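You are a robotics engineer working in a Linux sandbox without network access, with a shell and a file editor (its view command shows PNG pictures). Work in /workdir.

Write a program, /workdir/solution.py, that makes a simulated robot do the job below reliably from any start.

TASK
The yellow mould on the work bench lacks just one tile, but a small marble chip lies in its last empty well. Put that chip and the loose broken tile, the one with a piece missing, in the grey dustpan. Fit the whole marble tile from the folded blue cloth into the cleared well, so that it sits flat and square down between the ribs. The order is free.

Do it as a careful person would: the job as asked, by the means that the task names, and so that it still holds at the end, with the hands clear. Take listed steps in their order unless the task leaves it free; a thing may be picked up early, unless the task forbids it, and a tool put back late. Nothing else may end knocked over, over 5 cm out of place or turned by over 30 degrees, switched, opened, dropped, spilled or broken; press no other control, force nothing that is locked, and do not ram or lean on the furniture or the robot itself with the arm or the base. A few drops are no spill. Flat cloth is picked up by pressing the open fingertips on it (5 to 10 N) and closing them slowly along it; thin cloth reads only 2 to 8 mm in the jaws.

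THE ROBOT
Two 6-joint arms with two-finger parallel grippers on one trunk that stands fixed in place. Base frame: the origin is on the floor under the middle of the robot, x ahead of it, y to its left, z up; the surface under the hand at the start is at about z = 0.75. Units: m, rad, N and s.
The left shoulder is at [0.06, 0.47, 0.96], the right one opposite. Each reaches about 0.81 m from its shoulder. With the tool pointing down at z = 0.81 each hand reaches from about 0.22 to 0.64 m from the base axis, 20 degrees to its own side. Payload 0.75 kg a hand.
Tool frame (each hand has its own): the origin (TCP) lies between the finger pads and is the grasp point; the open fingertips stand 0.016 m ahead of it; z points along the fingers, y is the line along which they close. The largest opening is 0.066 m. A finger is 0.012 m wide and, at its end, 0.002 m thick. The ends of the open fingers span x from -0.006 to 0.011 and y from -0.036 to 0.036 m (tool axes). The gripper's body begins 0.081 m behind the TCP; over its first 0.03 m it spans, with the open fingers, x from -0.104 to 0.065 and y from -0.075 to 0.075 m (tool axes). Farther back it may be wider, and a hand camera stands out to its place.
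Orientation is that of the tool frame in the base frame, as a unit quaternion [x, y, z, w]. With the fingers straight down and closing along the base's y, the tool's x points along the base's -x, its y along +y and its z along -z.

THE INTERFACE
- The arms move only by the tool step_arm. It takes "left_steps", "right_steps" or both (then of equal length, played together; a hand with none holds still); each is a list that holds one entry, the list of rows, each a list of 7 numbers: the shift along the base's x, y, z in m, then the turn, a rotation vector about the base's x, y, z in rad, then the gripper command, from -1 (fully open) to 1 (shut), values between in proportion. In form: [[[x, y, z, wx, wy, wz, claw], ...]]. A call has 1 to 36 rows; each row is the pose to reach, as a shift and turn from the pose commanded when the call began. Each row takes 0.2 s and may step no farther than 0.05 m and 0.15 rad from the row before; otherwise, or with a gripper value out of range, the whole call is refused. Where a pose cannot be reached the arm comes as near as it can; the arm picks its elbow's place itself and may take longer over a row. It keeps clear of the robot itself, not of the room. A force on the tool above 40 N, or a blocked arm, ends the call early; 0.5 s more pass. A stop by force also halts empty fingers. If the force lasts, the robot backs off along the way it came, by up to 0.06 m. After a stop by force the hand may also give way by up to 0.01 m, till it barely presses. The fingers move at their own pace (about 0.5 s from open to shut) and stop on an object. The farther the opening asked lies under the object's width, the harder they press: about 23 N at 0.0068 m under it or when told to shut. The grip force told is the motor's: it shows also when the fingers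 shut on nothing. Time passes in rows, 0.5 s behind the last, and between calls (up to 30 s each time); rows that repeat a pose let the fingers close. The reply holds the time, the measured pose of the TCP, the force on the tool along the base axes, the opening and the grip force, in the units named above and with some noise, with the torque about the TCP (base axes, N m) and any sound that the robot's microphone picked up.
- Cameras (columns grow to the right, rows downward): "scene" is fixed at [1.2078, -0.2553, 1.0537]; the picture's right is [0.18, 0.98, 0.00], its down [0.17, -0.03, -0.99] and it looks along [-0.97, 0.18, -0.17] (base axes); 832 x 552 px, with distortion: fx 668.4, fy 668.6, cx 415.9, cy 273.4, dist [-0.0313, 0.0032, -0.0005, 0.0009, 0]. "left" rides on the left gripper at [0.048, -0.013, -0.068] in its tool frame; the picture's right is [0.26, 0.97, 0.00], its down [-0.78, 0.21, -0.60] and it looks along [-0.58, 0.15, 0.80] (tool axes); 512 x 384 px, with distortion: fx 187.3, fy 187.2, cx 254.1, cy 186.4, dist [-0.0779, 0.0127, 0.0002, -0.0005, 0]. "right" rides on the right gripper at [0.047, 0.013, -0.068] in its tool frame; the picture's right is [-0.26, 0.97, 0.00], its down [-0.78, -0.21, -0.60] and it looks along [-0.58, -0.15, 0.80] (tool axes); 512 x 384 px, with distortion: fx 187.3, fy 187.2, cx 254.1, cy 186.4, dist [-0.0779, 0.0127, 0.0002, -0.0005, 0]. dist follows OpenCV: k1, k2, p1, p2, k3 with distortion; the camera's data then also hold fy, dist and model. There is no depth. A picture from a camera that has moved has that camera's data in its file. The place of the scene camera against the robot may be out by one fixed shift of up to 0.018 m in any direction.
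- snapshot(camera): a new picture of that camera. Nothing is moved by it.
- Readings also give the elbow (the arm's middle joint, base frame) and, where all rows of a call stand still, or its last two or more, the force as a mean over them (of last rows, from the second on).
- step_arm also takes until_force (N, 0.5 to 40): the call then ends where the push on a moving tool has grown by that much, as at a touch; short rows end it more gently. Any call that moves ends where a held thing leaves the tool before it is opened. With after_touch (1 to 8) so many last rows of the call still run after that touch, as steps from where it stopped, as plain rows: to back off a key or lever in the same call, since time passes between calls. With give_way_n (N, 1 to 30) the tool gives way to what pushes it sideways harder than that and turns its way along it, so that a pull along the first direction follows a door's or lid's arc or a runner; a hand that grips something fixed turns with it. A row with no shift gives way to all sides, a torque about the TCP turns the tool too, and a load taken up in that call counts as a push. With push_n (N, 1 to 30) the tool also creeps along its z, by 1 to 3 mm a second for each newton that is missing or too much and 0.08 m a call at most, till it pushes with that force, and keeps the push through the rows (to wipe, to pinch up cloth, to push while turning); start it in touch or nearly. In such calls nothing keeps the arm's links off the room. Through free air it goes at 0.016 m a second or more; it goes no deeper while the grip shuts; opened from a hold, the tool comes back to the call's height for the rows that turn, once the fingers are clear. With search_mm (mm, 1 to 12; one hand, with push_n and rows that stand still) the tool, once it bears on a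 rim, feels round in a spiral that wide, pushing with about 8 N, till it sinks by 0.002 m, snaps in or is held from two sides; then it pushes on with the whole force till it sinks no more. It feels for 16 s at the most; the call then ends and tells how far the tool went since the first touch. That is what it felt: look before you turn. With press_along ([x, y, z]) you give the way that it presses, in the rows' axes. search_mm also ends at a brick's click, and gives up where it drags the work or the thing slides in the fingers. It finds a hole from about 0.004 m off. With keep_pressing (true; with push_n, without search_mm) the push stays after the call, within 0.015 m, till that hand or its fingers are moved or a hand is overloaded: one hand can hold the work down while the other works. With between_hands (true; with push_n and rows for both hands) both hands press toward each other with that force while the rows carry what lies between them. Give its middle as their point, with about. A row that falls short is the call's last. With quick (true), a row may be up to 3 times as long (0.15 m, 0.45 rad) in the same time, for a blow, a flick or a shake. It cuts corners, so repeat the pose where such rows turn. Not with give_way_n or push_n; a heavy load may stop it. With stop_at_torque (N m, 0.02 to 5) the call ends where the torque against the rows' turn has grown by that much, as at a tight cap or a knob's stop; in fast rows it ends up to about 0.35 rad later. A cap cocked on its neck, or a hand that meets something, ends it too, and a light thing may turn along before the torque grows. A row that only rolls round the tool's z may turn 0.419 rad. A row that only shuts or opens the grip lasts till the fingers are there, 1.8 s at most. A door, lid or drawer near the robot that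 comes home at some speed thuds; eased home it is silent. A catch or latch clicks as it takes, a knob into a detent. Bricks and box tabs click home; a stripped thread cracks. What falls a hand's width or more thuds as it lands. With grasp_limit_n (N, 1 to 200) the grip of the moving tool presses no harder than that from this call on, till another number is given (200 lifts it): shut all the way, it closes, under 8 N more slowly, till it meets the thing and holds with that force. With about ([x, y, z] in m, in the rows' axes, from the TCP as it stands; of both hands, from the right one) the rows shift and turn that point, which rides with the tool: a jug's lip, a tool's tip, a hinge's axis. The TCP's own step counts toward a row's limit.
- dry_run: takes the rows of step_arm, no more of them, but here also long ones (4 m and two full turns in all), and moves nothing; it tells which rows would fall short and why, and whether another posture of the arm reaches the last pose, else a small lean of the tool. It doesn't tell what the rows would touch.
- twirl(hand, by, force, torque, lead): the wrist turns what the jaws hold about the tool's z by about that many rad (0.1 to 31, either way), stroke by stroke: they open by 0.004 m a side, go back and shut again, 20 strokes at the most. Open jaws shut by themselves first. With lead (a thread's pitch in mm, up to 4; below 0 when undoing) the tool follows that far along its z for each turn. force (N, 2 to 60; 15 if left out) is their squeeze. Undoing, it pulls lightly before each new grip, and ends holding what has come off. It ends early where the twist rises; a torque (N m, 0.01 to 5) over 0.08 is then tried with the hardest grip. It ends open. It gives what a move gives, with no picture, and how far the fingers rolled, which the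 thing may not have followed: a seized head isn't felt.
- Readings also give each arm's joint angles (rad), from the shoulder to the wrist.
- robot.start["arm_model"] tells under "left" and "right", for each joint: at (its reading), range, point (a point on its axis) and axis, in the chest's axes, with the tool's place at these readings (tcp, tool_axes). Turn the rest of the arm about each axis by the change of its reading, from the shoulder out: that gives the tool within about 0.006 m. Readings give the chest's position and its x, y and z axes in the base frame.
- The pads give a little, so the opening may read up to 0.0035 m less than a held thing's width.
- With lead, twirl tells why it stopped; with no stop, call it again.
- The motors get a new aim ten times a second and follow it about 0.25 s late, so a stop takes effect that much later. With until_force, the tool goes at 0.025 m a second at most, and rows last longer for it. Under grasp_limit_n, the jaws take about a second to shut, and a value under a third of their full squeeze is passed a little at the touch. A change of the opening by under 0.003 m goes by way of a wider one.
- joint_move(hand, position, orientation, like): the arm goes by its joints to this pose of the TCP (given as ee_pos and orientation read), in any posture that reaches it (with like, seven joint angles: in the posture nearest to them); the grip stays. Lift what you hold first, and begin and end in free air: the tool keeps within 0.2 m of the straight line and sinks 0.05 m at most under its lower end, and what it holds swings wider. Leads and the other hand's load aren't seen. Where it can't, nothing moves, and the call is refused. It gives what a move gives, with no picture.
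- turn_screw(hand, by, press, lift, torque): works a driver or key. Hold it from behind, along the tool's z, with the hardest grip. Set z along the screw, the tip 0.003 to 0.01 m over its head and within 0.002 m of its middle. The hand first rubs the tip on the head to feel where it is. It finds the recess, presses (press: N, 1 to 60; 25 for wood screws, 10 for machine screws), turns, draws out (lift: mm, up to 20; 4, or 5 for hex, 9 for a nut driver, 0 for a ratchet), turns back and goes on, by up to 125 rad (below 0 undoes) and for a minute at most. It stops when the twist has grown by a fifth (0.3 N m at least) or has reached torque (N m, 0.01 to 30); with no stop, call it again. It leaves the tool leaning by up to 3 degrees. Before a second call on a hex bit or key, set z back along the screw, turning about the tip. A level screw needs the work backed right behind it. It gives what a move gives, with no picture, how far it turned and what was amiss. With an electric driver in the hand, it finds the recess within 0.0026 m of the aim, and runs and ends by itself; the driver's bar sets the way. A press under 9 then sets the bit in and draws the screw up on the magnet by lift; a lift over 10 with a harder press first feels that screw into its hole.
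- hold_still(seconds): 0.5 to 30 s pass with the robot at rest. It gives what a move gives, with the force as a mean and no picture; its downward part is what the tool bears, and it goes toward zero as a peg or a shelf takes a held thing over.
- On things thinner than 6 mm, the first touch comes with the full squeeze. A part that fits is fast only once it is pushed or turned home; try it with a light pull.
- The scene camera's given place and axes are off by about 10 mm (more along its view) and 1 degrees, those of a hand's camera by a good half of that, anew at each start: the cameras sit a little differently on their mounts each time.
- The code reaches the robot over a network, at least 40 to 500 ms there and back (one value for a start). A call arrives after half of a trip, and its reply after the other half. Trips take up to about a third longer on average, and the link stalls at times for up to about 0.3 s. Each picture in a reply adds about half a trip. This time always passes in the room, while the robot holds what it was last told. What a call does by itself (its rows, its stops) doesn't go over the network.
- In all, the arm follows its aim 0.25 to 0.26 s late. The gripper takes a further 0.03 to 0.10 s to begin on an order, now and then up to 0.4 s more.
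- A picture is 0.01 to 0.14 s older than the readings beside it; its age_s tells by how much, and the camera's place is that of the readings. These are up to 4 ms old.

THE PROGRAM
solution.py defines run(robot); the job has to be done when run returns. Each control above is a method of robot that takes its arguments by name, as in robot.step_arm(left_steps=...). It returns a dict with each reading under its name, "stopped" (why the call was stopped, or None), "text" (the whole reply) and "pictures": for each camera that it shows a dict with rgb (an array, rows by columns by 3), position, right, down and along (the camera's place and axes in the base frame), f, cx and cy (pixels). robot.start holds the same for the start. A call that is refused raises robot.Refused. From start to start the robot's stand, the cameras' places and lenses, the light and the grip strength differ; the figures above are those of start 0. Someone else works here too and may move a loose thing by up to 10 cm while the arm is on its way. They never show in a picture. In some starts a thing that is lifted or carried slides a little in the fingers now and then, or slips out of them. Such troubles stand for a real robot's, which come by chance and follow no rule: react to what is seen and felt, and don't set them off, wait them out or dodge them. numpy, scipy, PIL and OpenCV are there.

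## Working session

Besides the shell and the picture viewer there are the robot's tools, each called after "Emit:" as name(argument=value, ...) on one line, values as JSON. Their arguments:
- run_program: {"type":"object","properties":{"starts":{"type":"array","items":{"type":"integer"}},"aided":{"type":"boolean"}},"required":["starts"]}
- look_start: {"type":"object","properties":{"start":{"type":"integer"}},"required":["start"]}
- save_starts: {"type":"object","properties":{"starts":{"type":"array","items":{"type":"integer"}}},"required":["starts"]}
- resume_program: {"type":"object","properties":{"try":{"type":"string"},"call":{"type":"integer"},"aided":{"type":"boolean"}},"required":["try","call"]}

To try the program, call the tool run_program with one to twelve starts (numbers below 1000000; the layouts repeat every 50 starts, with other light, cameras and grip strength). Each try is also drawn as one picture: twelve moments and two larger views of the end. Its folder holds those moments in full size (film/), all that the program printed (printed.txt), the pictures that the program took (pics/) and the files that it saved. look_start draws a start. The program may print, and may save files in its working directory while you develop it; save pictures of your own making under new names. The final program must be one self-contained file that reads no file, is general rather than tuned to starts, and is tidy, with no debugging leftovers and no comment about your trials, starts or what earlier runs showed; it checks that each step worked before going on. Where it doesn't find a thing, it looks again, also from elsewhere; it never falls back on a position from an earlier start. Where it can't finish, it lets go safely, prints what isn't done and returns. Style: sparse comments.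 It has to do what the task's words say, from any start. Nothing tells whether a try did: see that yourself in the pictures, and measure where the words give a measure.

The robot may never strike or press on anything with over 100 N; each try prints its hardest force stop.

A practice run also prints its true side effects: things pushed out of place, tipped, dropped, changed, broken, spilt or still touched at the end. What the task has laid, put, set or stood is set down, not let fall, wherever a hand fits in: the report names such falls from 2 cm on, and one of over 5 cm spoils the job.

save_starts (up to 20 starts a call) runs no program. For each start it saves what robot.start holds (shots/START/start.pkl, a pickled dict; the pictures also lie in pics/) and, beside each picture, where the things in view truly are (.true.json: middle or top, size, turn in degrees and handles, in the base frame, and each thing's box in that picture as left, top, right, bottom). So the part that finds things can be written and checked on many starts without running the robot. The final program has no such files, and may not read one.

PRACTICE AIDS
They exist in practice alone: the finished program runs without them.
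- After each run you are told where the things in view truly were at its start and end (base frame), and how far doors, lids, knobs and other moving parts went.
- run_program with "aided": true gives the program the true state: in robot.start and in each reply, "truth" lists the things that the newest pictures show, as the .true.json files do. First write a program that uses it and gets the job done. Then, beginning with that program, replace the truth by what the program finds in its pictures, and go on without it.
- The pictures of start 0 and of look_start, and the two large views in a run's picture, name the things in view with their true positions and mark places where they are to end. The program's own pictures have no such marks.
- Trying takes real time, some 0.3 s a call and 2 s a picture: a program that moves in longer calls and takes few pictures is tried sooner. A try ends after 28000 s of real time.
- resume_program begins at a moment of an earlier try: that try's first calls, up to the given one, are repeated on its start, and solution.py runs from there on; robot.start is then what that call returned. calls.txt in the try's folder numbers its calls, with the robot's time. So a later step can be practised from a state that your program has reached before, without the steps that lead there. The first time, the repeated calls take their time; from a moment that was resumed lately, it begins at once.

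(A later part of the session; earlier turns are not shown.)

View /workdir/sheet_033.png

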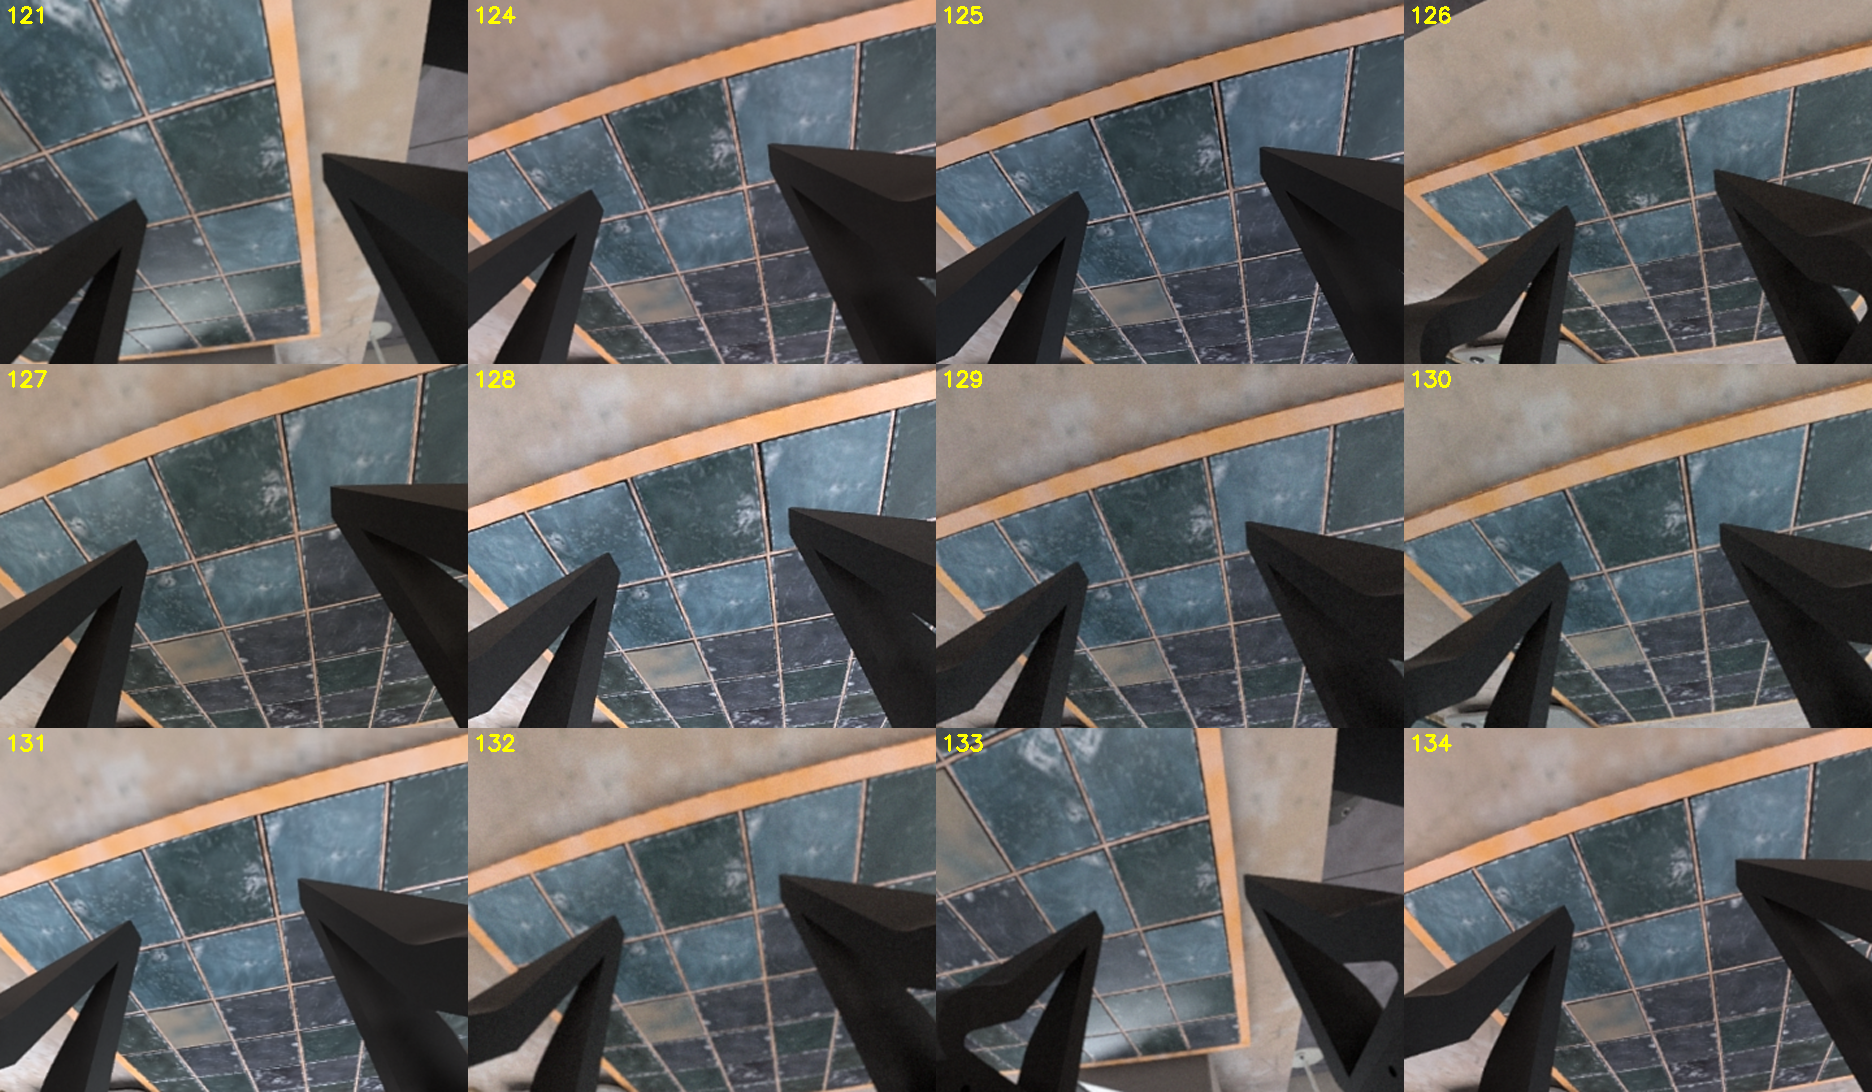

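View /workdir/runs/033_start133/film.png

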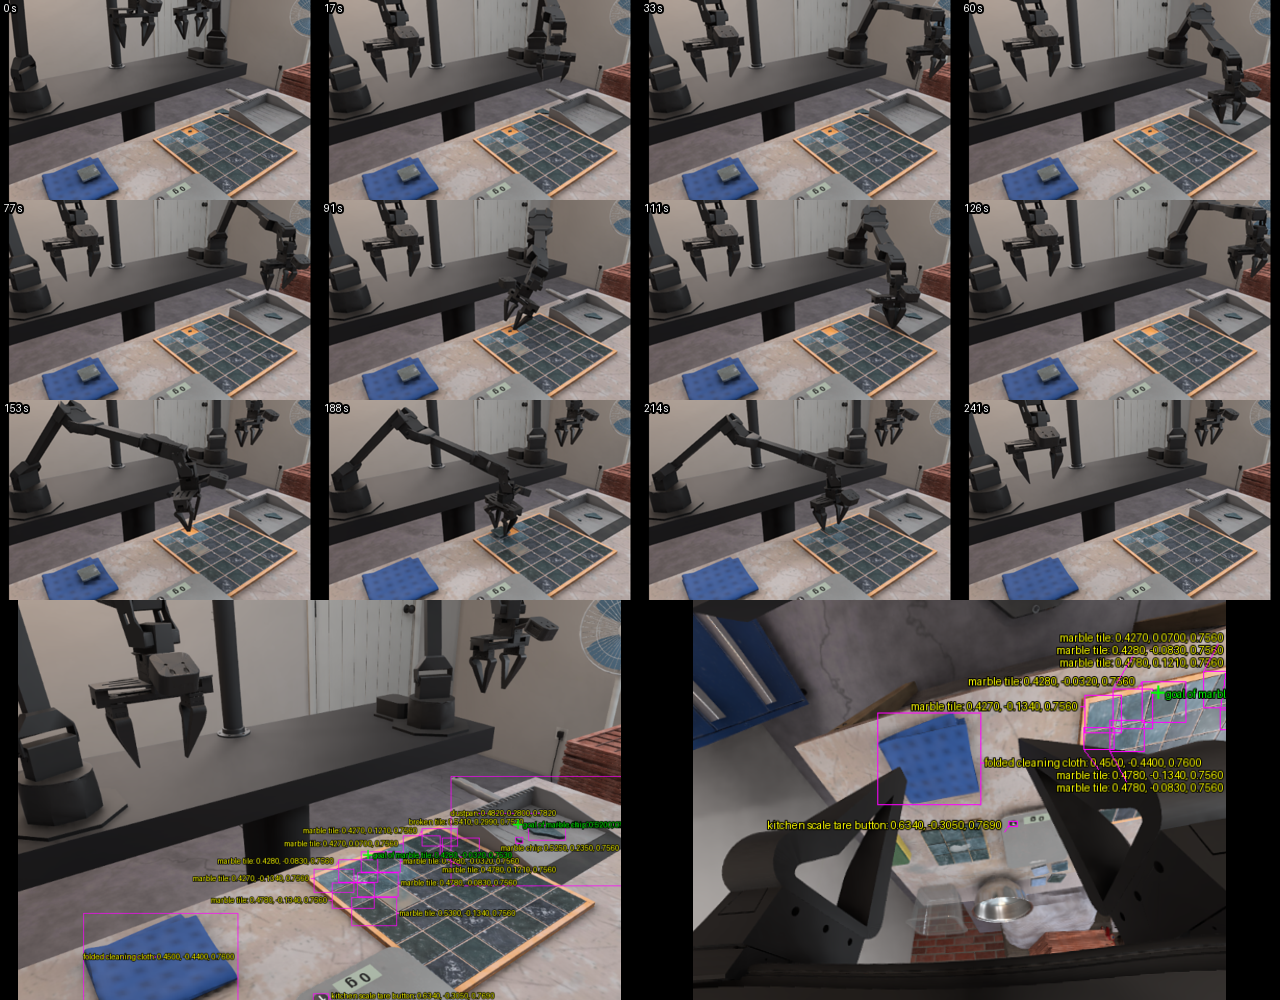

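Emit:
run_program(starts=[235,236,237,238,239,240,241,242,243,244,245,246])

```text
start 235: the program ran to its end; ended at 256 s after 125 calls; force stops 0; side effects: none; picture: runs/034_start235/film.png
truly, at the start (base frame, m): broken tile middle [0.345, 0.175, 0.753], turned -90.0 degrees; dustpan top [0.47, 0.28, 0.755], turned 0.0 degrees; marble chip middle [0.377, -0.032, 0.755], turned -90.0 degrees; marble tile middle [0.4, -0.41, 0.773], turned -90.0 degrees; first row third well top [0.377, -0.032, 0.753], turned 90.0 degrees; marble tile middle [0.377, -0.134, 0.756], turned -90.0 degrees; marble tile middle [0.428, -0.134, 0.756], turned -90.0 degrees; marble tile middle [0.377, -0.083, 0.756], turned -90.0 degrees; marble tile middle [0.429, -0.083, 0.756], turned -180.0 degrees; marble tile middle [0.48, -0.134, 0.756], turned 180.0 degrees; marble tile middle [0.479, -0.083, 0.756], turned -90.0 degrees; marble tile middle [0.428, -0.032, 0.756], turned -90.0 degrees; marble tile middle [0.531, -0.134, 0.756], turned 180.0 degrees; marble tile middle [0.479, -0.032, 0.756], turned -90.0 degrees; marble tile middle [0.377, 0.121, 0.756], turned 180.0 degrees; marble tile middle [0.531, -0.083, 0.756], turned 90.0 degrees
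truly, at the end (base frame, m): broken tile middle [0.492, 0.299, 0.757], turned -112.0 degrees; dustpan top [0.47, 0.28, 0.755], turned 0.0 degrees; marble chip middle [0.479, 0.236, 0.756], turned -16.0 degrees; marble tile middle [0.378, -0.033, 0.756], turned 179.0 degrees; first row third well top [0.378, -0.033, 0.753], turned 90.0 degrees; folded cleaning cloth middle [0.4, -0.44, 0.76], turned -90.0 degrees; dustpan middle [0.432, 0.28, 0.782], turned 0.0 degrees; marble tile middle [0.378, -0.134, 0.756], turned -90.0 degrees; marble tile middle [0.429, -0.134, 0.756], turned -90.0 degrees; marble tile middle [0.377, 0.121, 0.756], turned -180.0 degrees; kitchen scale tare button middle [0.584, -0.305, 0.769], slid to -0.0 (shut 0.0, open 0.002); marble tile middle [0.428, 0.12, 0.756], turned 90.0 degrees; marble tile middle [0.48, -0.134, 0.756], turned -180.0 degrees; marble tile middle [0.378, -0.083, 0.756], turned -90.0 degrees; marble tile middle [0.48, 0.12, 0.756], turned 0.0 degrees; marble tile middle [0.429, -0.083, 0.756], turned -180.0 degrees
truly, parts that move: kitchen scale tare button slides from 0 (shut) to 2 (open) mm: -0 at the start, -0 to -0 on the way, -0 at the end
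tile: the right arm stopped: stopped in row 29 (right hand): the held thing left the tool; the commanded pose is now the measured one

start 236: the program ran to its end; ended at 187 s after 104 calls; force stops 0; side effects: none; picture: runs/034_start236/film.png
truly, at the start (base frame, m): broken tile middle [0.395, 0.175, 0.753], turned -90.0 degrees; dustpan top [0.52, 0.28, 0.755], turned 0.0 degrees; marble chip middle [0.427, -0.032, 0.755], turned -90.0 degrees; marble tile middle [0.45, -0.41, 0.773], turned -90.0 degrees; first row third well top [0.427, -0.032, 0.753], turned 90.0 degrees; marble tile middle [0.427, -0.134, 0.756], turned -90.0 degrees; marble tile middle [0.427, -0.083, 0.756], turned -90.0 degrees; marble tile middle [0.427, 0.121, 0.756], turned 180.0 degrees; marble tile middle [0.478, -0.134, 0.756], turned -90.0 degrees; marble tile middle [0.479, -0.083, 0.756], turned 180.0 degrees; marble tile middle [0.427, 0.07, 0.756], turned 90.0 degrees; marble tile middle [0.478, -0.032, 0.756], turned -90.0 degrees; marble tile middle [0.428, 0.019, 0.756], turned -90.0 degrees; marble tile middle [0.478, 0.121, 0.756], turned 90.0 degrees; marble tile middle [0.53, -0.134, 0.756], turned 180.0 degrees; marble tile middle [0.479, 0.07, 0.756], turned 90.0 degrees
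truly, at the end (base frame, m): broken tile middle [0.544, 0.308, 0.757], turned -109.0 degrees; dustpan top [0.52, 0.28, 0.755], turned 0.0 degrees; marble chip middle [0.53, 0.241, 0.756], turned -7.0 degrees; marble tile middle [0.427, -0.032, 0.756], turned -91.0 degrees; first row third well top [0.427, -0.032, 0.753], turned 90.0 degrees; folded cleaning cloth middle [0.45, -0.44, 0.76], turned -90.0 degrees; dustpan middle [0.482, 0.28, 0.782], turned 0.0 degrees; marble tile middle [0.427, -0.134, 0.756], turned -90.0 degrees; marble tile middle [0.427, 0.121, 0.756], turned 180.0 degrees; marble tile middle [0.478, -0.134, 0.756], turned -90.0 degrees; marble tile middle [0.478, 0.121, 0.756], turned 90.0 degrees; marble tile middle [0.427, -0.083, 0.756], turned -90.0 degrees; marble tile middle [0.529, -0.134, 0.756], turned 180.0 degrees; kitchen scale tare button middle [0.634, -0.305, 0.769], slid to -0.0 (shut 0.0, open 0.002); marble tile middle [0.427, 0.07, 0.756], turned 90.0 degrees; marble tile middle [0.478, -0.083, 0.756], turned 180.0 degrees
truly, parts that move: kitchen scale tare button slides from 0 (shut) to 2 (open) mm: -0 at the start, -0 to -0 on the way, -0 at the end

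start 237: the program ran to its end; ended at 201 s after 118 calls; force stops 0; side effects: none; picture: runs/034_start237/film.png
truly, at the start (base frame, m): broken tile middle [0.345, 0.125, 0.753], turned -90.0 degrees; dustpan top [0.47, 0.23, 0.755], turned 0.0 degrees; marble chip middle [0.377, -0.082, 0.755], turned -90.0 degrees; marble tile middle [0.4, -0.46, 0.773], turned -90.0 degrees; first row third well top [0.377, -0.082, 0.753], turned 90.0 degrees; marble tile middle [0.377, 0.071, 0.756], turned 180.0 degrees; marble tile middle [0.377, 0.02, 0.756], turned 90.0 degrees; marble tile middle [0.428, 0.071, 0.756], turned 90.0 degrees; marble tile middle [0.429, 0.02, 0.756], turned 90.0 degrees; marble tile middle [0.377, -0.031, 0.756], turned -90.0 degrees; marble tile middle [0.48, 0.071, 0.756], turned 0.0 degrees; marble tile middle [0.428, -0.031, 0.756], turned 180.0 degrees; marble tile middle [0.48, 0.02, 0.756], turned 180.0 degrees; dustpan middle [0.432, 0.23, 0.782], turned 0.0 degrees; marble tile middle [0.48, -0.031, 0.756], turned 0.0 degrees; marble tile middle [0.53, 0.071, 0.756], turned 180.0 degrees
truly, at the end (base frame, m): broken tile middle [0.494, 0.247, 0.757], turned -115.0 degrees; dustpan top [0.47, 0.23, 0.755], turned 0.0 degrees; marble chip middle [0.475, 0.183, 0.756], turned -19.0 degrees; marble tile middle [0.378, -0.082, 0.756], turned -90.0 degrees; first row third well top [0.378, -0.082, 0.753], turned 90.0 degrees; folded cleaning cloth middle [0.4, -0.49, 0.76], turned -90.0 degrees; marble tile middle [0.378, -0.184, 0.756], turned -90.0 degrees; dustpan middle [0.432, 0.23, 0.782], turned 0.0 degrees; marble tile middle [0.429, -0.184, 0.756], turned -90.0 degrees; marble tile middle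 [0.48, -0.184, 0.756], turned -180.0 degrees; marble tile middle [0.378, -0.133, 0.756], turned -90.0 degrees; kitchen scale tare button middle [0.584, -0.355, 0.769], slid to -0.0 (shut 0.0, open 0.002); marble tile middle [0.429, -0.133, 0.756], turned -180.0 degrees; marble tile middle [0.531, -0.184, 0.756], turned -180.0 degrees; marble tile middle [0.48, -0.133, 0.756], turned -90.0 degrees; marble tile middle [0.378, 0.071, 0.756], turned 180.0 degrees
truly, parts that move: kitchen scale tare button slides from 0 (shut) to 2 (open) mm: -0 at the start, -0 to -0 on the way, -0 at the end

start 238: the program ran to its end; ended at 177 s after 106 calls; force stops 0; side effects: none; picture: runs/034_start238/film.png
truly, at the start (base frame, m): broken tile middle [0.345, 0.175, 0.753], turned -90.0 degrees; dustpan top [0.47, 0.28, 0.755], turned 0.0 degrees; marble chip middle [0.377, -0.032, 0.755], turned -90.0 degrees; marble tile middle [0.4, -0.41, 0.773], turned -90.0 degrees; first row third well top [0.377, -0.032, 0.753], turned 90.0 degrees; marble tile middle [0.377, -0.134, 0.756], turned -90.0 degrees; marble tile middle [0.428, -0.134, 0.756], turned -90.0 degrees; marble tile middle [0.377, -0.083, 0.756], turned -90.0 degrees; marble tile middle [0.429, -0.083, 0.756], turned 180.0 degrees; marble tile middle [0.48, -0.134, 0.756], turned 180.0 degrees; marble tile middle [0.479, -0.083, 0.756], turned -90.0 degrees; marble tile middle [0.428, -0.032, 0.756], turned -90.0 degrees; marble tile middle [0.53, -0.134, 0.756], turned 180.0 degrees; marble tile middle [0.479, -0.032, 0.756], turned -90.0 degrees; marble tile middle [0.531, -0.083, 0.756], turned 90.0 degrees; marble tile middle [0.378, 0.019, 0.756], turned -90.0 degrees
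truly, at the end (base frame, m): broken tile middle [0.488, 0.298, 0.757], turned -112.0 degrees; dustpan top [0.469, 0.278, 0.755], turned 0.0 degrees; marble chip middle [0.477, 0.232, 0.756], turned -16.0 degrees; marble tile middle [0.378, -0.033, 0.756], turned -90.0 degrees; first row third well top [0.378, -0.033, 0.753], turned 90.0 degrees; folded cleaning cloth middle [0.4, -0.441, 0.76], turned -90.0 degrees; dustpan middle [0.431, 0.278, 0.782], turned 0.0 degrees; marble tile middle [0.378, -0.135, 0.756], turned -90.0 degrees; marble tile middle [0.378, 0.121, 0.756], turned -180.0 degrees; marble tile middle [0.429, -0.134, 0.756], turned -90.0 degrees; kitchen scale tare button middle [0.584, -0.305, 0.769], slid to -0.0 (shut 0.0, open 0.002); marble tile middle [0.429, 0.12, 0.756], turned 90.0 degrees; marble tile middle [0.48, -0.135, 0.756], turned -180.0 degrees; marble tile middle [0.378, -0.084, 0.756], turned -90.0 degrees; marble tile middle [0.48, 0.12, 0.756], turned 0.0 degrees; marble tile middle [0.377, 0.069, 0.756], turned 90.0 degrees
truly, parts that move: kitchen scale tare button slides from 0 (shut) to 2 (open) mm: -0 at the start, -0 to -0 on the way, -0 at the end

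start 239: the program ran to its end; ended at 220 s after 105 calls; force stops 0; side effects: none; picture: runs/034_start239/film.png
truly, at the start (base frame, m): broken tile middle [0.345, 0.125, 0.753], turned -90.0 degrees; dustpan top [0.47, 0.23, 0.755], turned 0.0 degrees; marble chip middle [0.377, -0.082, 0.755], turned -90.0 degrees; marble tile middle [0.4, -0.46, 0.773], turned -90.0 degrees; first row third well top [0.377, -0.082, 0.753], turned 90.0 degrees; marble tile middle [0.377, 0.071, 0.756], turned 180.0 degrees; marble tile middle [0.428, 0.071, 0.756], turned 90.0 degrees; marble tile middle [0.377, 0.02, 0.756], turned 90.0 degrees; marble tile middle [0.377, -0.184, 0.756], turned -90.0 degrees; marble tile middle [0.428, -0.184, 0.756], turned -90.0 degrees; marble tile middle [0.429, 0.02, 0.756], turned 90.0 degrees; marble tile middle [0.377, -0.133, 0.756], turned -90.0 degrees; marble tile middle [0.48, 0.071, 0.756], turned 0.0 degrees; dustpan middle [0.432, 0.23, 0.782], turned 0.0 degrees; marble tile middle [0.428, -0.133, 0.756], turned 180.0 degrees; marble tile middle [0.377, -0.031, 0.756], turned -90.0 degrees
truly, at the end (base frame, m): broken tile middle [0.493, 0.253, 0.757], turned -119.0 degrees; dustpan top [0.472, 0.234, 0.755], turned 0.0 degrees; marble chip middle [0.477, 0.187, 0.756], turned -18.0 degrees; marble tile middle [0.378, -0.082, 0.756], turned -90.0 degrees; first row third well top [0.378, -0.083, 0.753], turned 90.0 degrees; folded cleaning cloth middle [0.4, -0.488, 0.76], turned -90.0 degrees; marble tile middle [0.378, -0.184, 0.756], turned -90.0 degrees; dustpan middle [0.435, 0.234, 0.782], turned 0.0 degrees; marble tile middle [0.429, -0.184, 0.756], turned -90.0 degrees; marble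 tile middle [0.48, -0.184, 0.756], turned -180.0 degrees; marble tile middle [0.378, -0.134, 0.756], turned -90.0 degrees; kitchen scale tare button middle [0.584, -0.355, 0.769], slid to -0.0 (shut 0.0, open 0.002); marble tile middle [0.429, -0.133, 0.756], turned -180.0 degrees; marble tile middle [0.531, -0.184, 0.756], turned -180.0 degrees; marble tile middle [0.48, -0.133, 0.756], turned -90.0 degrees; marble tile middle [0.429, -0.082, 0.756], turned -90.0 degrees
truly, parts that move: kitchen scale tare button slides from 0 (shut) to 2 (open) mm: -0 at the start, -0 to -0 on the way, -0 at the end

start 240: the program ran to its end; ended at 203 s after 120 calls; force stops 0; side effects: none; picture: runs/034_start240/film.png
truly, at the start (base frame, m): broken tile middle [0.345, 0.175, 0.753], turned -90.0 degrees; dustpan top [0.47, 0.28, 0.755], turned 0.0 degrees; marble chip middle [0.377, -0.032, 0.755], turned -90.0 degrees; marble tile middle [0.4, -0.41, 0.773], turned -90.0 degrees; first row third well top [0.377, -0.032, 0.753], turned 90.0 degrees; marble tile middle [0.377, -0.134, 0.756], turned -90.0 degrees; marble tile middle [0.428, -0.134, 0.756], turned -90.0 degrees; dustpan middle [0.432, 0.28, 0.782], turned 0.0 degrees; marble tile middle [0.377, 0.121, 0.756], turned 180.0 degrees; marble tile middle [0.428, 0.121, 0.756], turned 90.0 degrees; marble tile middle [0.48, -0.134, 0.756], turned 180.0 degrees; marble tile middle [0.377, -0.083, 0.756], turned -90.0 degrees; marble tile middle [0.48, 0.121, 0.756], turned 0.0 degrees; marble tile middle [0.429, -0.083, 0.756], turned -180.0 degrees; marble tile middle [0.377, 0.07, 0.756], turned 90.0 degrees; marble tile middle [0.429, 0.07, 0.756], turned 90.0 degrees
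truly, at the end (base frame, m): broken tile middle [0.494, 0.298, 0.757], turned -112.0 degrees; dustpan top [0.47, 0.28, 0.755], turned 0.0 degrees; marble chip middle [0.479, 0.235, 0.756], turned -17.0 degrees; marble tile middle [0.377, -0.032, 0.756], turned -90.0 degrees; first row third well top [0.378, -0.032, 0.753], turned 90.0 degrees; folded cleaning cloth middle [0.4, -0.441, 0.76], turned -90.0 degrees; dustpan middle [0.432, 0.28, 0.782], turned 0.0 degrees; marble tile middle [0.378, -0.134, 0.756], turned -90.0 degrees; kitchen scale tare button middle [0.584, -0.305, 0.769], slid to -0.0 (shut 0.0, open 0.002); marble tile middle [0.377, 0.121, 0.756], turned 180.0 degrees; marble tile middle [0.429, -0.134, 0.756], turned -90.0 degrees; marble tile middle [0.428, 0.121, 0.756], turned 90.0 degrees; marble tile middle [0.48, -0.134, 0.756], turned 180.0 degrees; marble tile middle [0.48, 0.121, 0.756], turned 0.0 degrees; marble tile middle [0.378, -0.083, 0.756], turned -90.0 degrees; marble tile middle [0.377, 0.07, 0.756], turned 90.0 degrees
truly, parts that move: kitchen scale tare button slides from 0 (shut) to 2 (open) mm: -0 at the start, -0 to -0 on the way, -0 at the end

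start 241: the program ran to its end; ended at 238 s after 125 calls; force stops 0; side effects: none; picture: runs/034_start241/film.png
truly, at the start (base frame, m): broken tile middle [0.345, 0.125, 0.753], turned -90.0 degrees; dustpan top [0.47, 0.23, 0.755], turned 0.0 degrees; marble chip middle [0.377, -0.082, 0.755], turned -90.0 degrees; marble tile middle [0.4, -0.46, 0.773], turned -90.0 degrees; first row third well top [0.377, -0.082, 0.753], turned 90.0 degrees; marble tile middle [0.377, 0.071, 0.756], turned 180.0 degrees; marble tile middle [0.377, -0.184, 0.756], turned -90.0 degrees; marble tile middle [0.377, 0.02, 0.756], turned 90.0 degrees; marble tile middle [0.377, -0.133, 0.756], turned -90.0 degrees; marble tile middle [0.428, 0.071, 0.756], turned 90.0 degrees; marble tile middle [0.428, -0.184, 0.756], turned -90.0 degrees; marble tile middle [0.377, -0.031, 0.756], turned -90.0 degrees; marble tile middle [0.428, -0.133, 0.756], turned 180.0 degrees; marble tile middle [0.429, 0.02, 0.756], turned 90.0 degrees; marble tile middle [0.428, -0.082, 0.756], turned -90.0 degrees; marble tile middle [0.428, -0.031, 0.756], turned 180.0 degrees
truly, at the end (base frame, m): broken tile middle [0.493, 0.243, 0.757], turned -119.0 degrees; dustpan top [0.47, 0.23, 0.755], turned 0.0 degrees; marble chip middle [0.477, 0.185, 0.756], turned -20.0 degrees; marble tile middle [0.377, -0.083, 0.756], turned -90.0 degrees; first row third well top [0.378, -0.083, 0.753], turned 90.0 degrees; folded cleaning cloth middle [0.4, -0.49, 0.76], turned -90.0 degrees; marble tile middle [0.378, -0.184, 0.756], turned -90.0 degrees; dustpan middle [0.432, 0.23, 0.782], turned 0.0 degrees; marble tile middle [0.429, -0.184, 0.756], turned -90.0 degrees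; marble tile middle [0.378, -0.133, 0.756], turned -90.0 degrees; marble tile middle [0.48, -0.184, 0.756], turned -180.0 degrees; kitchen scale tare button middle [0.584, -0.355, 0.769], slid to -0.0 (shut 0.0, open 0.002); marble tile middle [0.429, -0.134, 0.756], turned -180.0 degrees; marble tile middle [0.531, -0.184, 0.756], turned -180.0 degrees; marble tile middle [0.48, -0.133, 0.756], turned -90.0 degrees; marble tile middle [0.429, -0.082, 0.756], turned -90.0 degrees
truly, parts that move: kitchen scale tare button slides from 0 (shut) to 2 (open) mm: -0 at the start, -0 to -0 on the way, -0 at the end
broken tile: the left arm stopped: stopped in row 17 (left hand): the held thing left the tool; the commanded pose is now the measured one

start 242: the program ran to its end; ended at 228 s after 131 calls; force stops 0; side effects: none; picture: runs/034_start242/film.png
truly, at the start (base frame, m): broken tile middle [0.345, 0.175, 0.753], turned -90.0 degrees; dustpan top [0.47, 0.28, 0.755], turned 0.0 degrees; marble chip middle [0.377, -0.032, 0.755], turned -90.0 degrees; marble tile middle [0.4, -0.41, 0.773], turned -90.0 degrees; first row third well top [0.377, -0.032, 0.753], turned 90.0 degrees; marble tile middle [0.377, 0.121, 0.756], turned 180.0 degrees; marble tile middle [0.377, 0.07, 0.756], turned 90.0 degrees; marble tile middle [0.377, -0.134, 0.756], turned -90.0 degrees; marble tile middle [0.428, 0.121, 0.756], turned 90.0 degrees; marble tile middle [0.377, -0.083, 0.756], turned -90.0 degrees; marble tile middle [0.429, 0.07, 0.756], turned 90.0 degrees; marble tile middle [0.378, 0.019, 0.756], turned -90.0 degrees; marble tile middle [0.428, -0.134, 0.756], turned -90.0 degrees; marble tile middle [0.429, -0.083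, 0.756], turned 180.0 degrees; marble tile middle [0.428, -0.032, 0.756], turned -90.0 degrees; marble tile middle [0.48, 0.121, 0.756], turned 0.0 degrees
truly, at the end (base frame, m): broken tile middle [0.492, 0.297, 0.757], turned -112.0 degrees; dustpan top [0.471, 0.282, 0.755], turned 0.0 degrees; marble chip middle [0.475, 0.235, 0.756], turned -14.0 degrees; marble tile middle [0.378, -0.032, 0.756], turned -90.0 degrees; first row third well top [0.378, -0.032, 0.753], turned 90.0 degrees; folded cleaning cloth middle [0.4, -0.441, 0.76], turned -90.0 degrees; dustpan middle [0.433, 0.282, 0.782], turned 0.0 degrees; marble tile middle [0.377, -0.134, 0.756], turned -90.0 degrees; kitchen scale tare button middle [0.584, -0.305, 0.769], slid to -0.0 (shut 0.0, open 0.002); marble tile middle [0.428, -0.134, 0.756], turned -90.0 degrees; marble tile middle [0.377, 0.121, 0.756], turned 180.0 degrees; marble tile middle [0.428, 0.121, 0.756], turned 90.0 degrees; marble tile middle [0.48, -0.134, 0.756], turned 180.0 degrees; marble tile middle [0.377, -0.083, 0.756], turned -90.0 degrees; marble tile middle [0.48, 0.121, 0.756], turned 0.0 degrees; marble tile middle [0.429, -0.083, 0.756], turned 180.0 degrees
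truly, parts that move: kitchen scale tare button slides from 0 (shut) to 2 (open) mm: -0 at the start, -0 to -0 on the way, -0 at the end
broken tile: the left arm stopped: stopped in row 5 (left hand): the held thing left the tool; the commanded pose is now the measured one
tile: the right arm stopped: stopped in row 30 (right hand): the held thing left the tool; the commanded pose is now the measured one

start 243: the program ran to its end; ended at 235 s after 112 calls; force stops 0; side effects: none; picture: runs/034_start243/film.png
truly, at the start (base frame, m): broken tile middle [0.345, 0.125, 0.753], turned -90.0 degrees; dustpan top [0.47, 0.23, 0.755], turned 0.0 degrees; marble chip middle [0.377, -0.082, 0.755], turned -90.0 degrees; marble tile middle [0.4, -0.46, 0.773], turned -90.0 degrees; first row third well top [0.377, -0.082, 0.753], turned 90.0 degrees; marble tile middle [0.377, -0.184, 0.756], turned -90.0 degrees; marble tile middle [0.377, -0.133, 0.756], turned -90.0 degrees; marble tile middle [0.428, -0.184, 0.756], turned -90.0 degrees; marble tile middle [0.428, -0.133, 0.756], turned 180.0 degrees; marble tile middle [0.428, -0.082, 0.756], turned -90.0 degrees; marble tile middle [0.377, -0.031, 0.756], turned -90.0 degrees; marble tile middle [0.48, -0.184, 0.756], turned 180.0 degrees; marble tile middle [0.479, -0.133, 0.756], turned -90.0 degrees; marble tile middle [0.428, -0.031, 0.756], turned 180.0 degrees; marble tile middle [0.479, -0.082, 0.756], turned -90.0 degrees; marble tile middle [0.377, 0.071, 0.756], turned 180.0 degrees
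truly, at the end (base frame, m): broken tile middle [0.491, 0.247, 0.757], turned -117.0 degrees; dustpan top [0.47, 0.23, 0.755], turned 0.0 degrees; marble chip middle [0.473, 0.189, 0.756], turned -16.0 degrees; marble tile middle [0.378, -0.082, 0.756], turned -90.0 degrees; first row third well top [0.377, -0.082, 0.753], turned 90.0 degrees; folded cleaning cloth middle [0.4, -0.49, 0.76], turned -90.0 degrees; marble tile middle [0.377, -0.184, 0.756], turned -90.0 degrees; marble tile middle [0.428, -0.184, 0.756], turned -90.0 degrees; dustpan middle [0.432, 0.23, 0.782], turned 0.0 degrees; marble tile middle [0.377, -0.133, 0.756], turned -90.0 degrees; marble tile middle [0.48, -0.184, 0.756], turned 180.0 degrees; marble tile middle [0.429, -0.133, 0.756], turned 180.0 degrees; kitchen scale tare button middle [0.584, -0.355, 0.769], slid to -0.0 (shut 0.0, open 0.002); marble tile middle [0.53, -0.184, 0.756], turned 180.0 degrees; marble tile middle [0.479, -0.133, 0.756], turned -90.0 degrees; marble tile middle [0.428, -0.082, 0.756], turned -90.0 degrees
truly, parts that move: kitchen scale tare button slides from 0 (shut) to 2 (open) mm: -0 at the start, -0 to -0 on the way, -0 at the end

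start 244: the program ran to its end; ended at 224 s after 123 calls; force stops 0; side effects: none; picture: runs/034_start244/film.png
truly, at the start (base frame, m): broken tile middle [0.345, 0.175, 0.753], turned -90.0 degrees; dustpan top [0.47, 0.28, 0.755], turned 0.0 degrees; marble chip middle [0.377, -0.032, 0.755], turned -90.0 degrees; marble tile middle [0.4, -0.41, 0.773], turned -90.0 degrees; first row third well top [0.377, -0.032, 0.753], turned 90.0 degrees; marble tile middle [0.377, -0.134, 0.756], turned -90.0 degrees; marble tile middle [0.377, -0.083, 0.756], turned -90.0 degrees; marble tile middle [0.377, 0.121, 0.756], turned 180.0 degrees; marble tile middle [0.428, -0.134, 0.756], turned -90.0 degrees; marble tile middle [0.429, -0.083, 0.756], turned -180.0 degrees; marble tile middle [0.377, 0.07, 0.756], turned 90.0 degrees; marble tile middle [0.428, 0.121, 0.756], turned 90.0 degrees; marble tile middle [0.428, -0.032, 0.756], turned -90.0 degrees; marble tile middle [0.429, 0.07, 0.756], turned 90.0 degrees; marble tile middle [0.377, 0.019, 0.756], turned -90.0 degrees; marble tile middle [0.48, -0.134, 0.756], turned 180.0 degrees
truly, at the end (base frame, m): broken tile middle [0.493, 0.298, 0.757], turned -112.0 degrees; dustpan top [0.471, 0.281, 0.755], turned 0.0 degrees; marble chip middle [0.481, 0.234, 0.756], turned -16.0 degrees; marble tile middle [0.377, -0.033, 0.756], turned -90.0 degrees; first row third well top [0.377, -0.032, 0.753], turned 90.0 degrees; folded cleaning cloth middle [0.4, -0.44, 0.76], turned -90.0 degrees; dustpan middle [0.433, 0.281, 0.782], turned 0.0 degrees; marble tile middle [0.377, -0.134, 0.756], turned -90.0 degrees; marble tile middle [0.428, -0.134, 0.756], turned -90.0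 degrees; kitchen scale tare button middle [0.584, -0.305, 0.769], slid to -0.0 (shut 0.0, open 0.002); marble tile middle [0.377, 0.121, 0.756], turned 180.0 degrees; marble tile middle [0.428, 0.121, 0.756], turned 90.0 degrees; marble tile middle [0.479, -0.134, 0.756], turned 180.0 degrees; marble tile middle [0.377, -0.083, 0.756], turned -90.0 degrees; marble tile middle [0.479, 0.121, 0.756], turned 0.0 degrees; marble tile middle [0.428, -0.083, 0.756], turned 180.0 degrees
truly, parts that move: kitchen scale tare button slides from 0 (shut) to 2 (open) mm: -0 at the start, -0 to -0 on the way, -0 at the end

start 245: the program ran to its end; ended at 197 s after 103 calls; force stops 0; side effects: none; picture: runs/034_start245/film.png
truly, at the start (base frame, m): broken tile middle [0.345, 0.125, 0.753], turned -90.0 degrees; dustpan top [0.47, 0.23, 0.755], turned 0.0 degrees; marble chip middle [0.377, -0.082, 0.755], turned -90.0 degrees; marble tile middle [0.4, -0.46, 0.773], turned -90.0 degrees; first row third well top [0.377, -0.082, 0.753], turned 90.0 degrees; marble tile middle [0.377, -0.184, 0.756], turned -90.0 degrees; marble tile middle [0.428, -0.184, 0.756], turned -90.0 degrees; marble tile middle [0.377, -0.133, 0.756], turned -90.0 degrees; marble tile middle [0.429, -0.133, 0.756], turned -180.0 degrees; marble tile middle [0.48, -0.184, 0.756], turned 180.0 degrees; marble tile middle [0.479, -0.133, 0.756], turned -90.0 degrees; marble tile middle [0.428, -0.082, 0.756], turned -90.0 degrees; marble tile middle [0.377, 0.071, 0.756], turned 180.0 degrees; marble tile middle [0.377, 0.02, 0.756], turned 90.0 degrees; marble tile middle [0.531, -0.184, 0.756], turned 180.0 degrees; marble tile middle [0.479, -0.082,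 0.756], turned -90.0 degrees
truly, at the end (base frame, m): broken tile middle [0.489, 0.249, 0.757], turned -118.0 degrees; dustpan top [0.47, 0.23, 0.755], turned 0.0 degrees; marble chip middle [0.477, 0.188, 0.756], turned -19.0 degrees; marble tile middle [0.377, -0.082, 0.756], turned -90.0 degrees; first row third well top [0.377, -0.082, 0.753], turned 90.0 degrees; folded cleaning cloth middle [0.4, -0.49, 0.76], turned -90.0 degrees; marble tile middle [0.378, -0.184, 0.756], turned -90.0 degrees; dustpan middle [0.432, 0.23, 0.782], turned 0.0 degrees; marble tile middle [0.429, -0.184, 0.756], turned -90.0 degrees; marble tile middle [0.48, -0.184, 0.756], turned -180.0 degrees; marble tile middle [0.378, -0.133, 0.756], turned -90.0 degrees; kitchen scale tare button middle [0.584, -0.355, 0.769], slid to -0.0 (shut 0.0, open 0.002); marble tile middle [0.429, -0.133, 0.756], turned -180.0 degrees; marble tile middle [0.531, -0.184, 0.756], turned -180.0 degrees; marble tile middle [0.48, -0.133, 0.756], turned -90.0 degrees; marble tile middle [0.428, -0.082, 0.756], turned -90.0 degrees
truly, parts that move: kitchen scale tare button slides from 0 (shut) to 2 (open) mm: -0 at the start, -0 to -0 on the way, -0 at the end

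start 246: the program ran to its end; ended at 257 s after 124 calls; force stops 0; side effects: none; picture: runs/034_start246/film.png
truly, at the start (base frame, m): broken tile middle [0.345, 0.175, 0.753], turned -90.0 degrees; dustpan top [0.47, 0.28, 0.755], turned 0.0 degrees; marble chip middle [0.377, -0.032, 0.755], turned -90.0 degrees; marble tile middle [0.4, -0.41, 0.773], turned -90.0 degrees; first row third well top [0.377, -0.032, 0.753], turned 90.0 degrees; marble tile middle [0.377, 0.121, 0.756], turned 180.0 degrees; marble tile middle [0.377, 0.07, 0.756], turned 90.0 degrees; marble tile middle [0.378, 0.019, 0.756], turned -90.0 degrees; marble tile middle [0.428, 0.121, 0.756], turned 90.0 degrees; marble tile middle [0.429, 0.07, 0.756], turned 90.0 degrees; marble tile middle [0.428, 0.019, 0.756], turned 180.0 degrees; marble tile middle [0.377, -0.134, 0.756], turned -90.0 degrees; marble tile middle [0.48, 0.121, 0.756], turned 0.0 degrees; marble tile middle [0.48, 0.07, 0.756], turned 180.0 degrees; marble tile middle [0.377, -0.083, 0.756], turned -90.0 degrees; marble tile middle [0.428, -0.134, 0.756], turned -90.0 degrees
truly, at the end (base frame, m): broken tile middle [0.491, 0.296, 0.757], turned -112.0 degrees; dustpan top [0.469, 0.277, 0.755], turned 0.0 degrees; marble chip middle [0.473, 0.231, 0.756], turned -14.0 degrees; marble tile middle [0.379, -0.032, 0.756], turned -90.0 degrees; first row third well top [0.38, -0.032, 0.753], turned 90.0 degrees; folded cleaning cloth middle [0.4, -0.44, 0.76], turned -90.0 degrees; dustpan middle [0.431, 0.277, 0.782], turned 0.0 degrees; marble tile middle [0.379, -0.134, 0.756], turned -90.0 degrees; kitchen scale tare button middle [0.584, -0.305, 0.769], slid to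 -0.0 (shut 0.0, open 0.002); marble tile middle [0.43, -0.134, 0.756], turned -90.0 degrees; marble tile middle [0.379, 0.121, 0.756], turned 180.0 degrees; marble tile middle [0.481, -0.134, 0.756], turned 180.0 degrees; marble tile middle [0.43, 0.121, 0.756], turned 90.0 degrees; marble tile middle [0.379, -0.083, 0.756], turned -90.0 degrees; marble tile middle [0.43, -0.083, 0.756], turned 180.0 degrees; marble tile middle [0.481, 0.121, 0.756], turned 0.0 degrees
truly, parts that move: kitchen scale tare button slides from 0 (shut) to 2 (open) mm: -0 at the start, -0 to -0 on the way, -0 at the end
```

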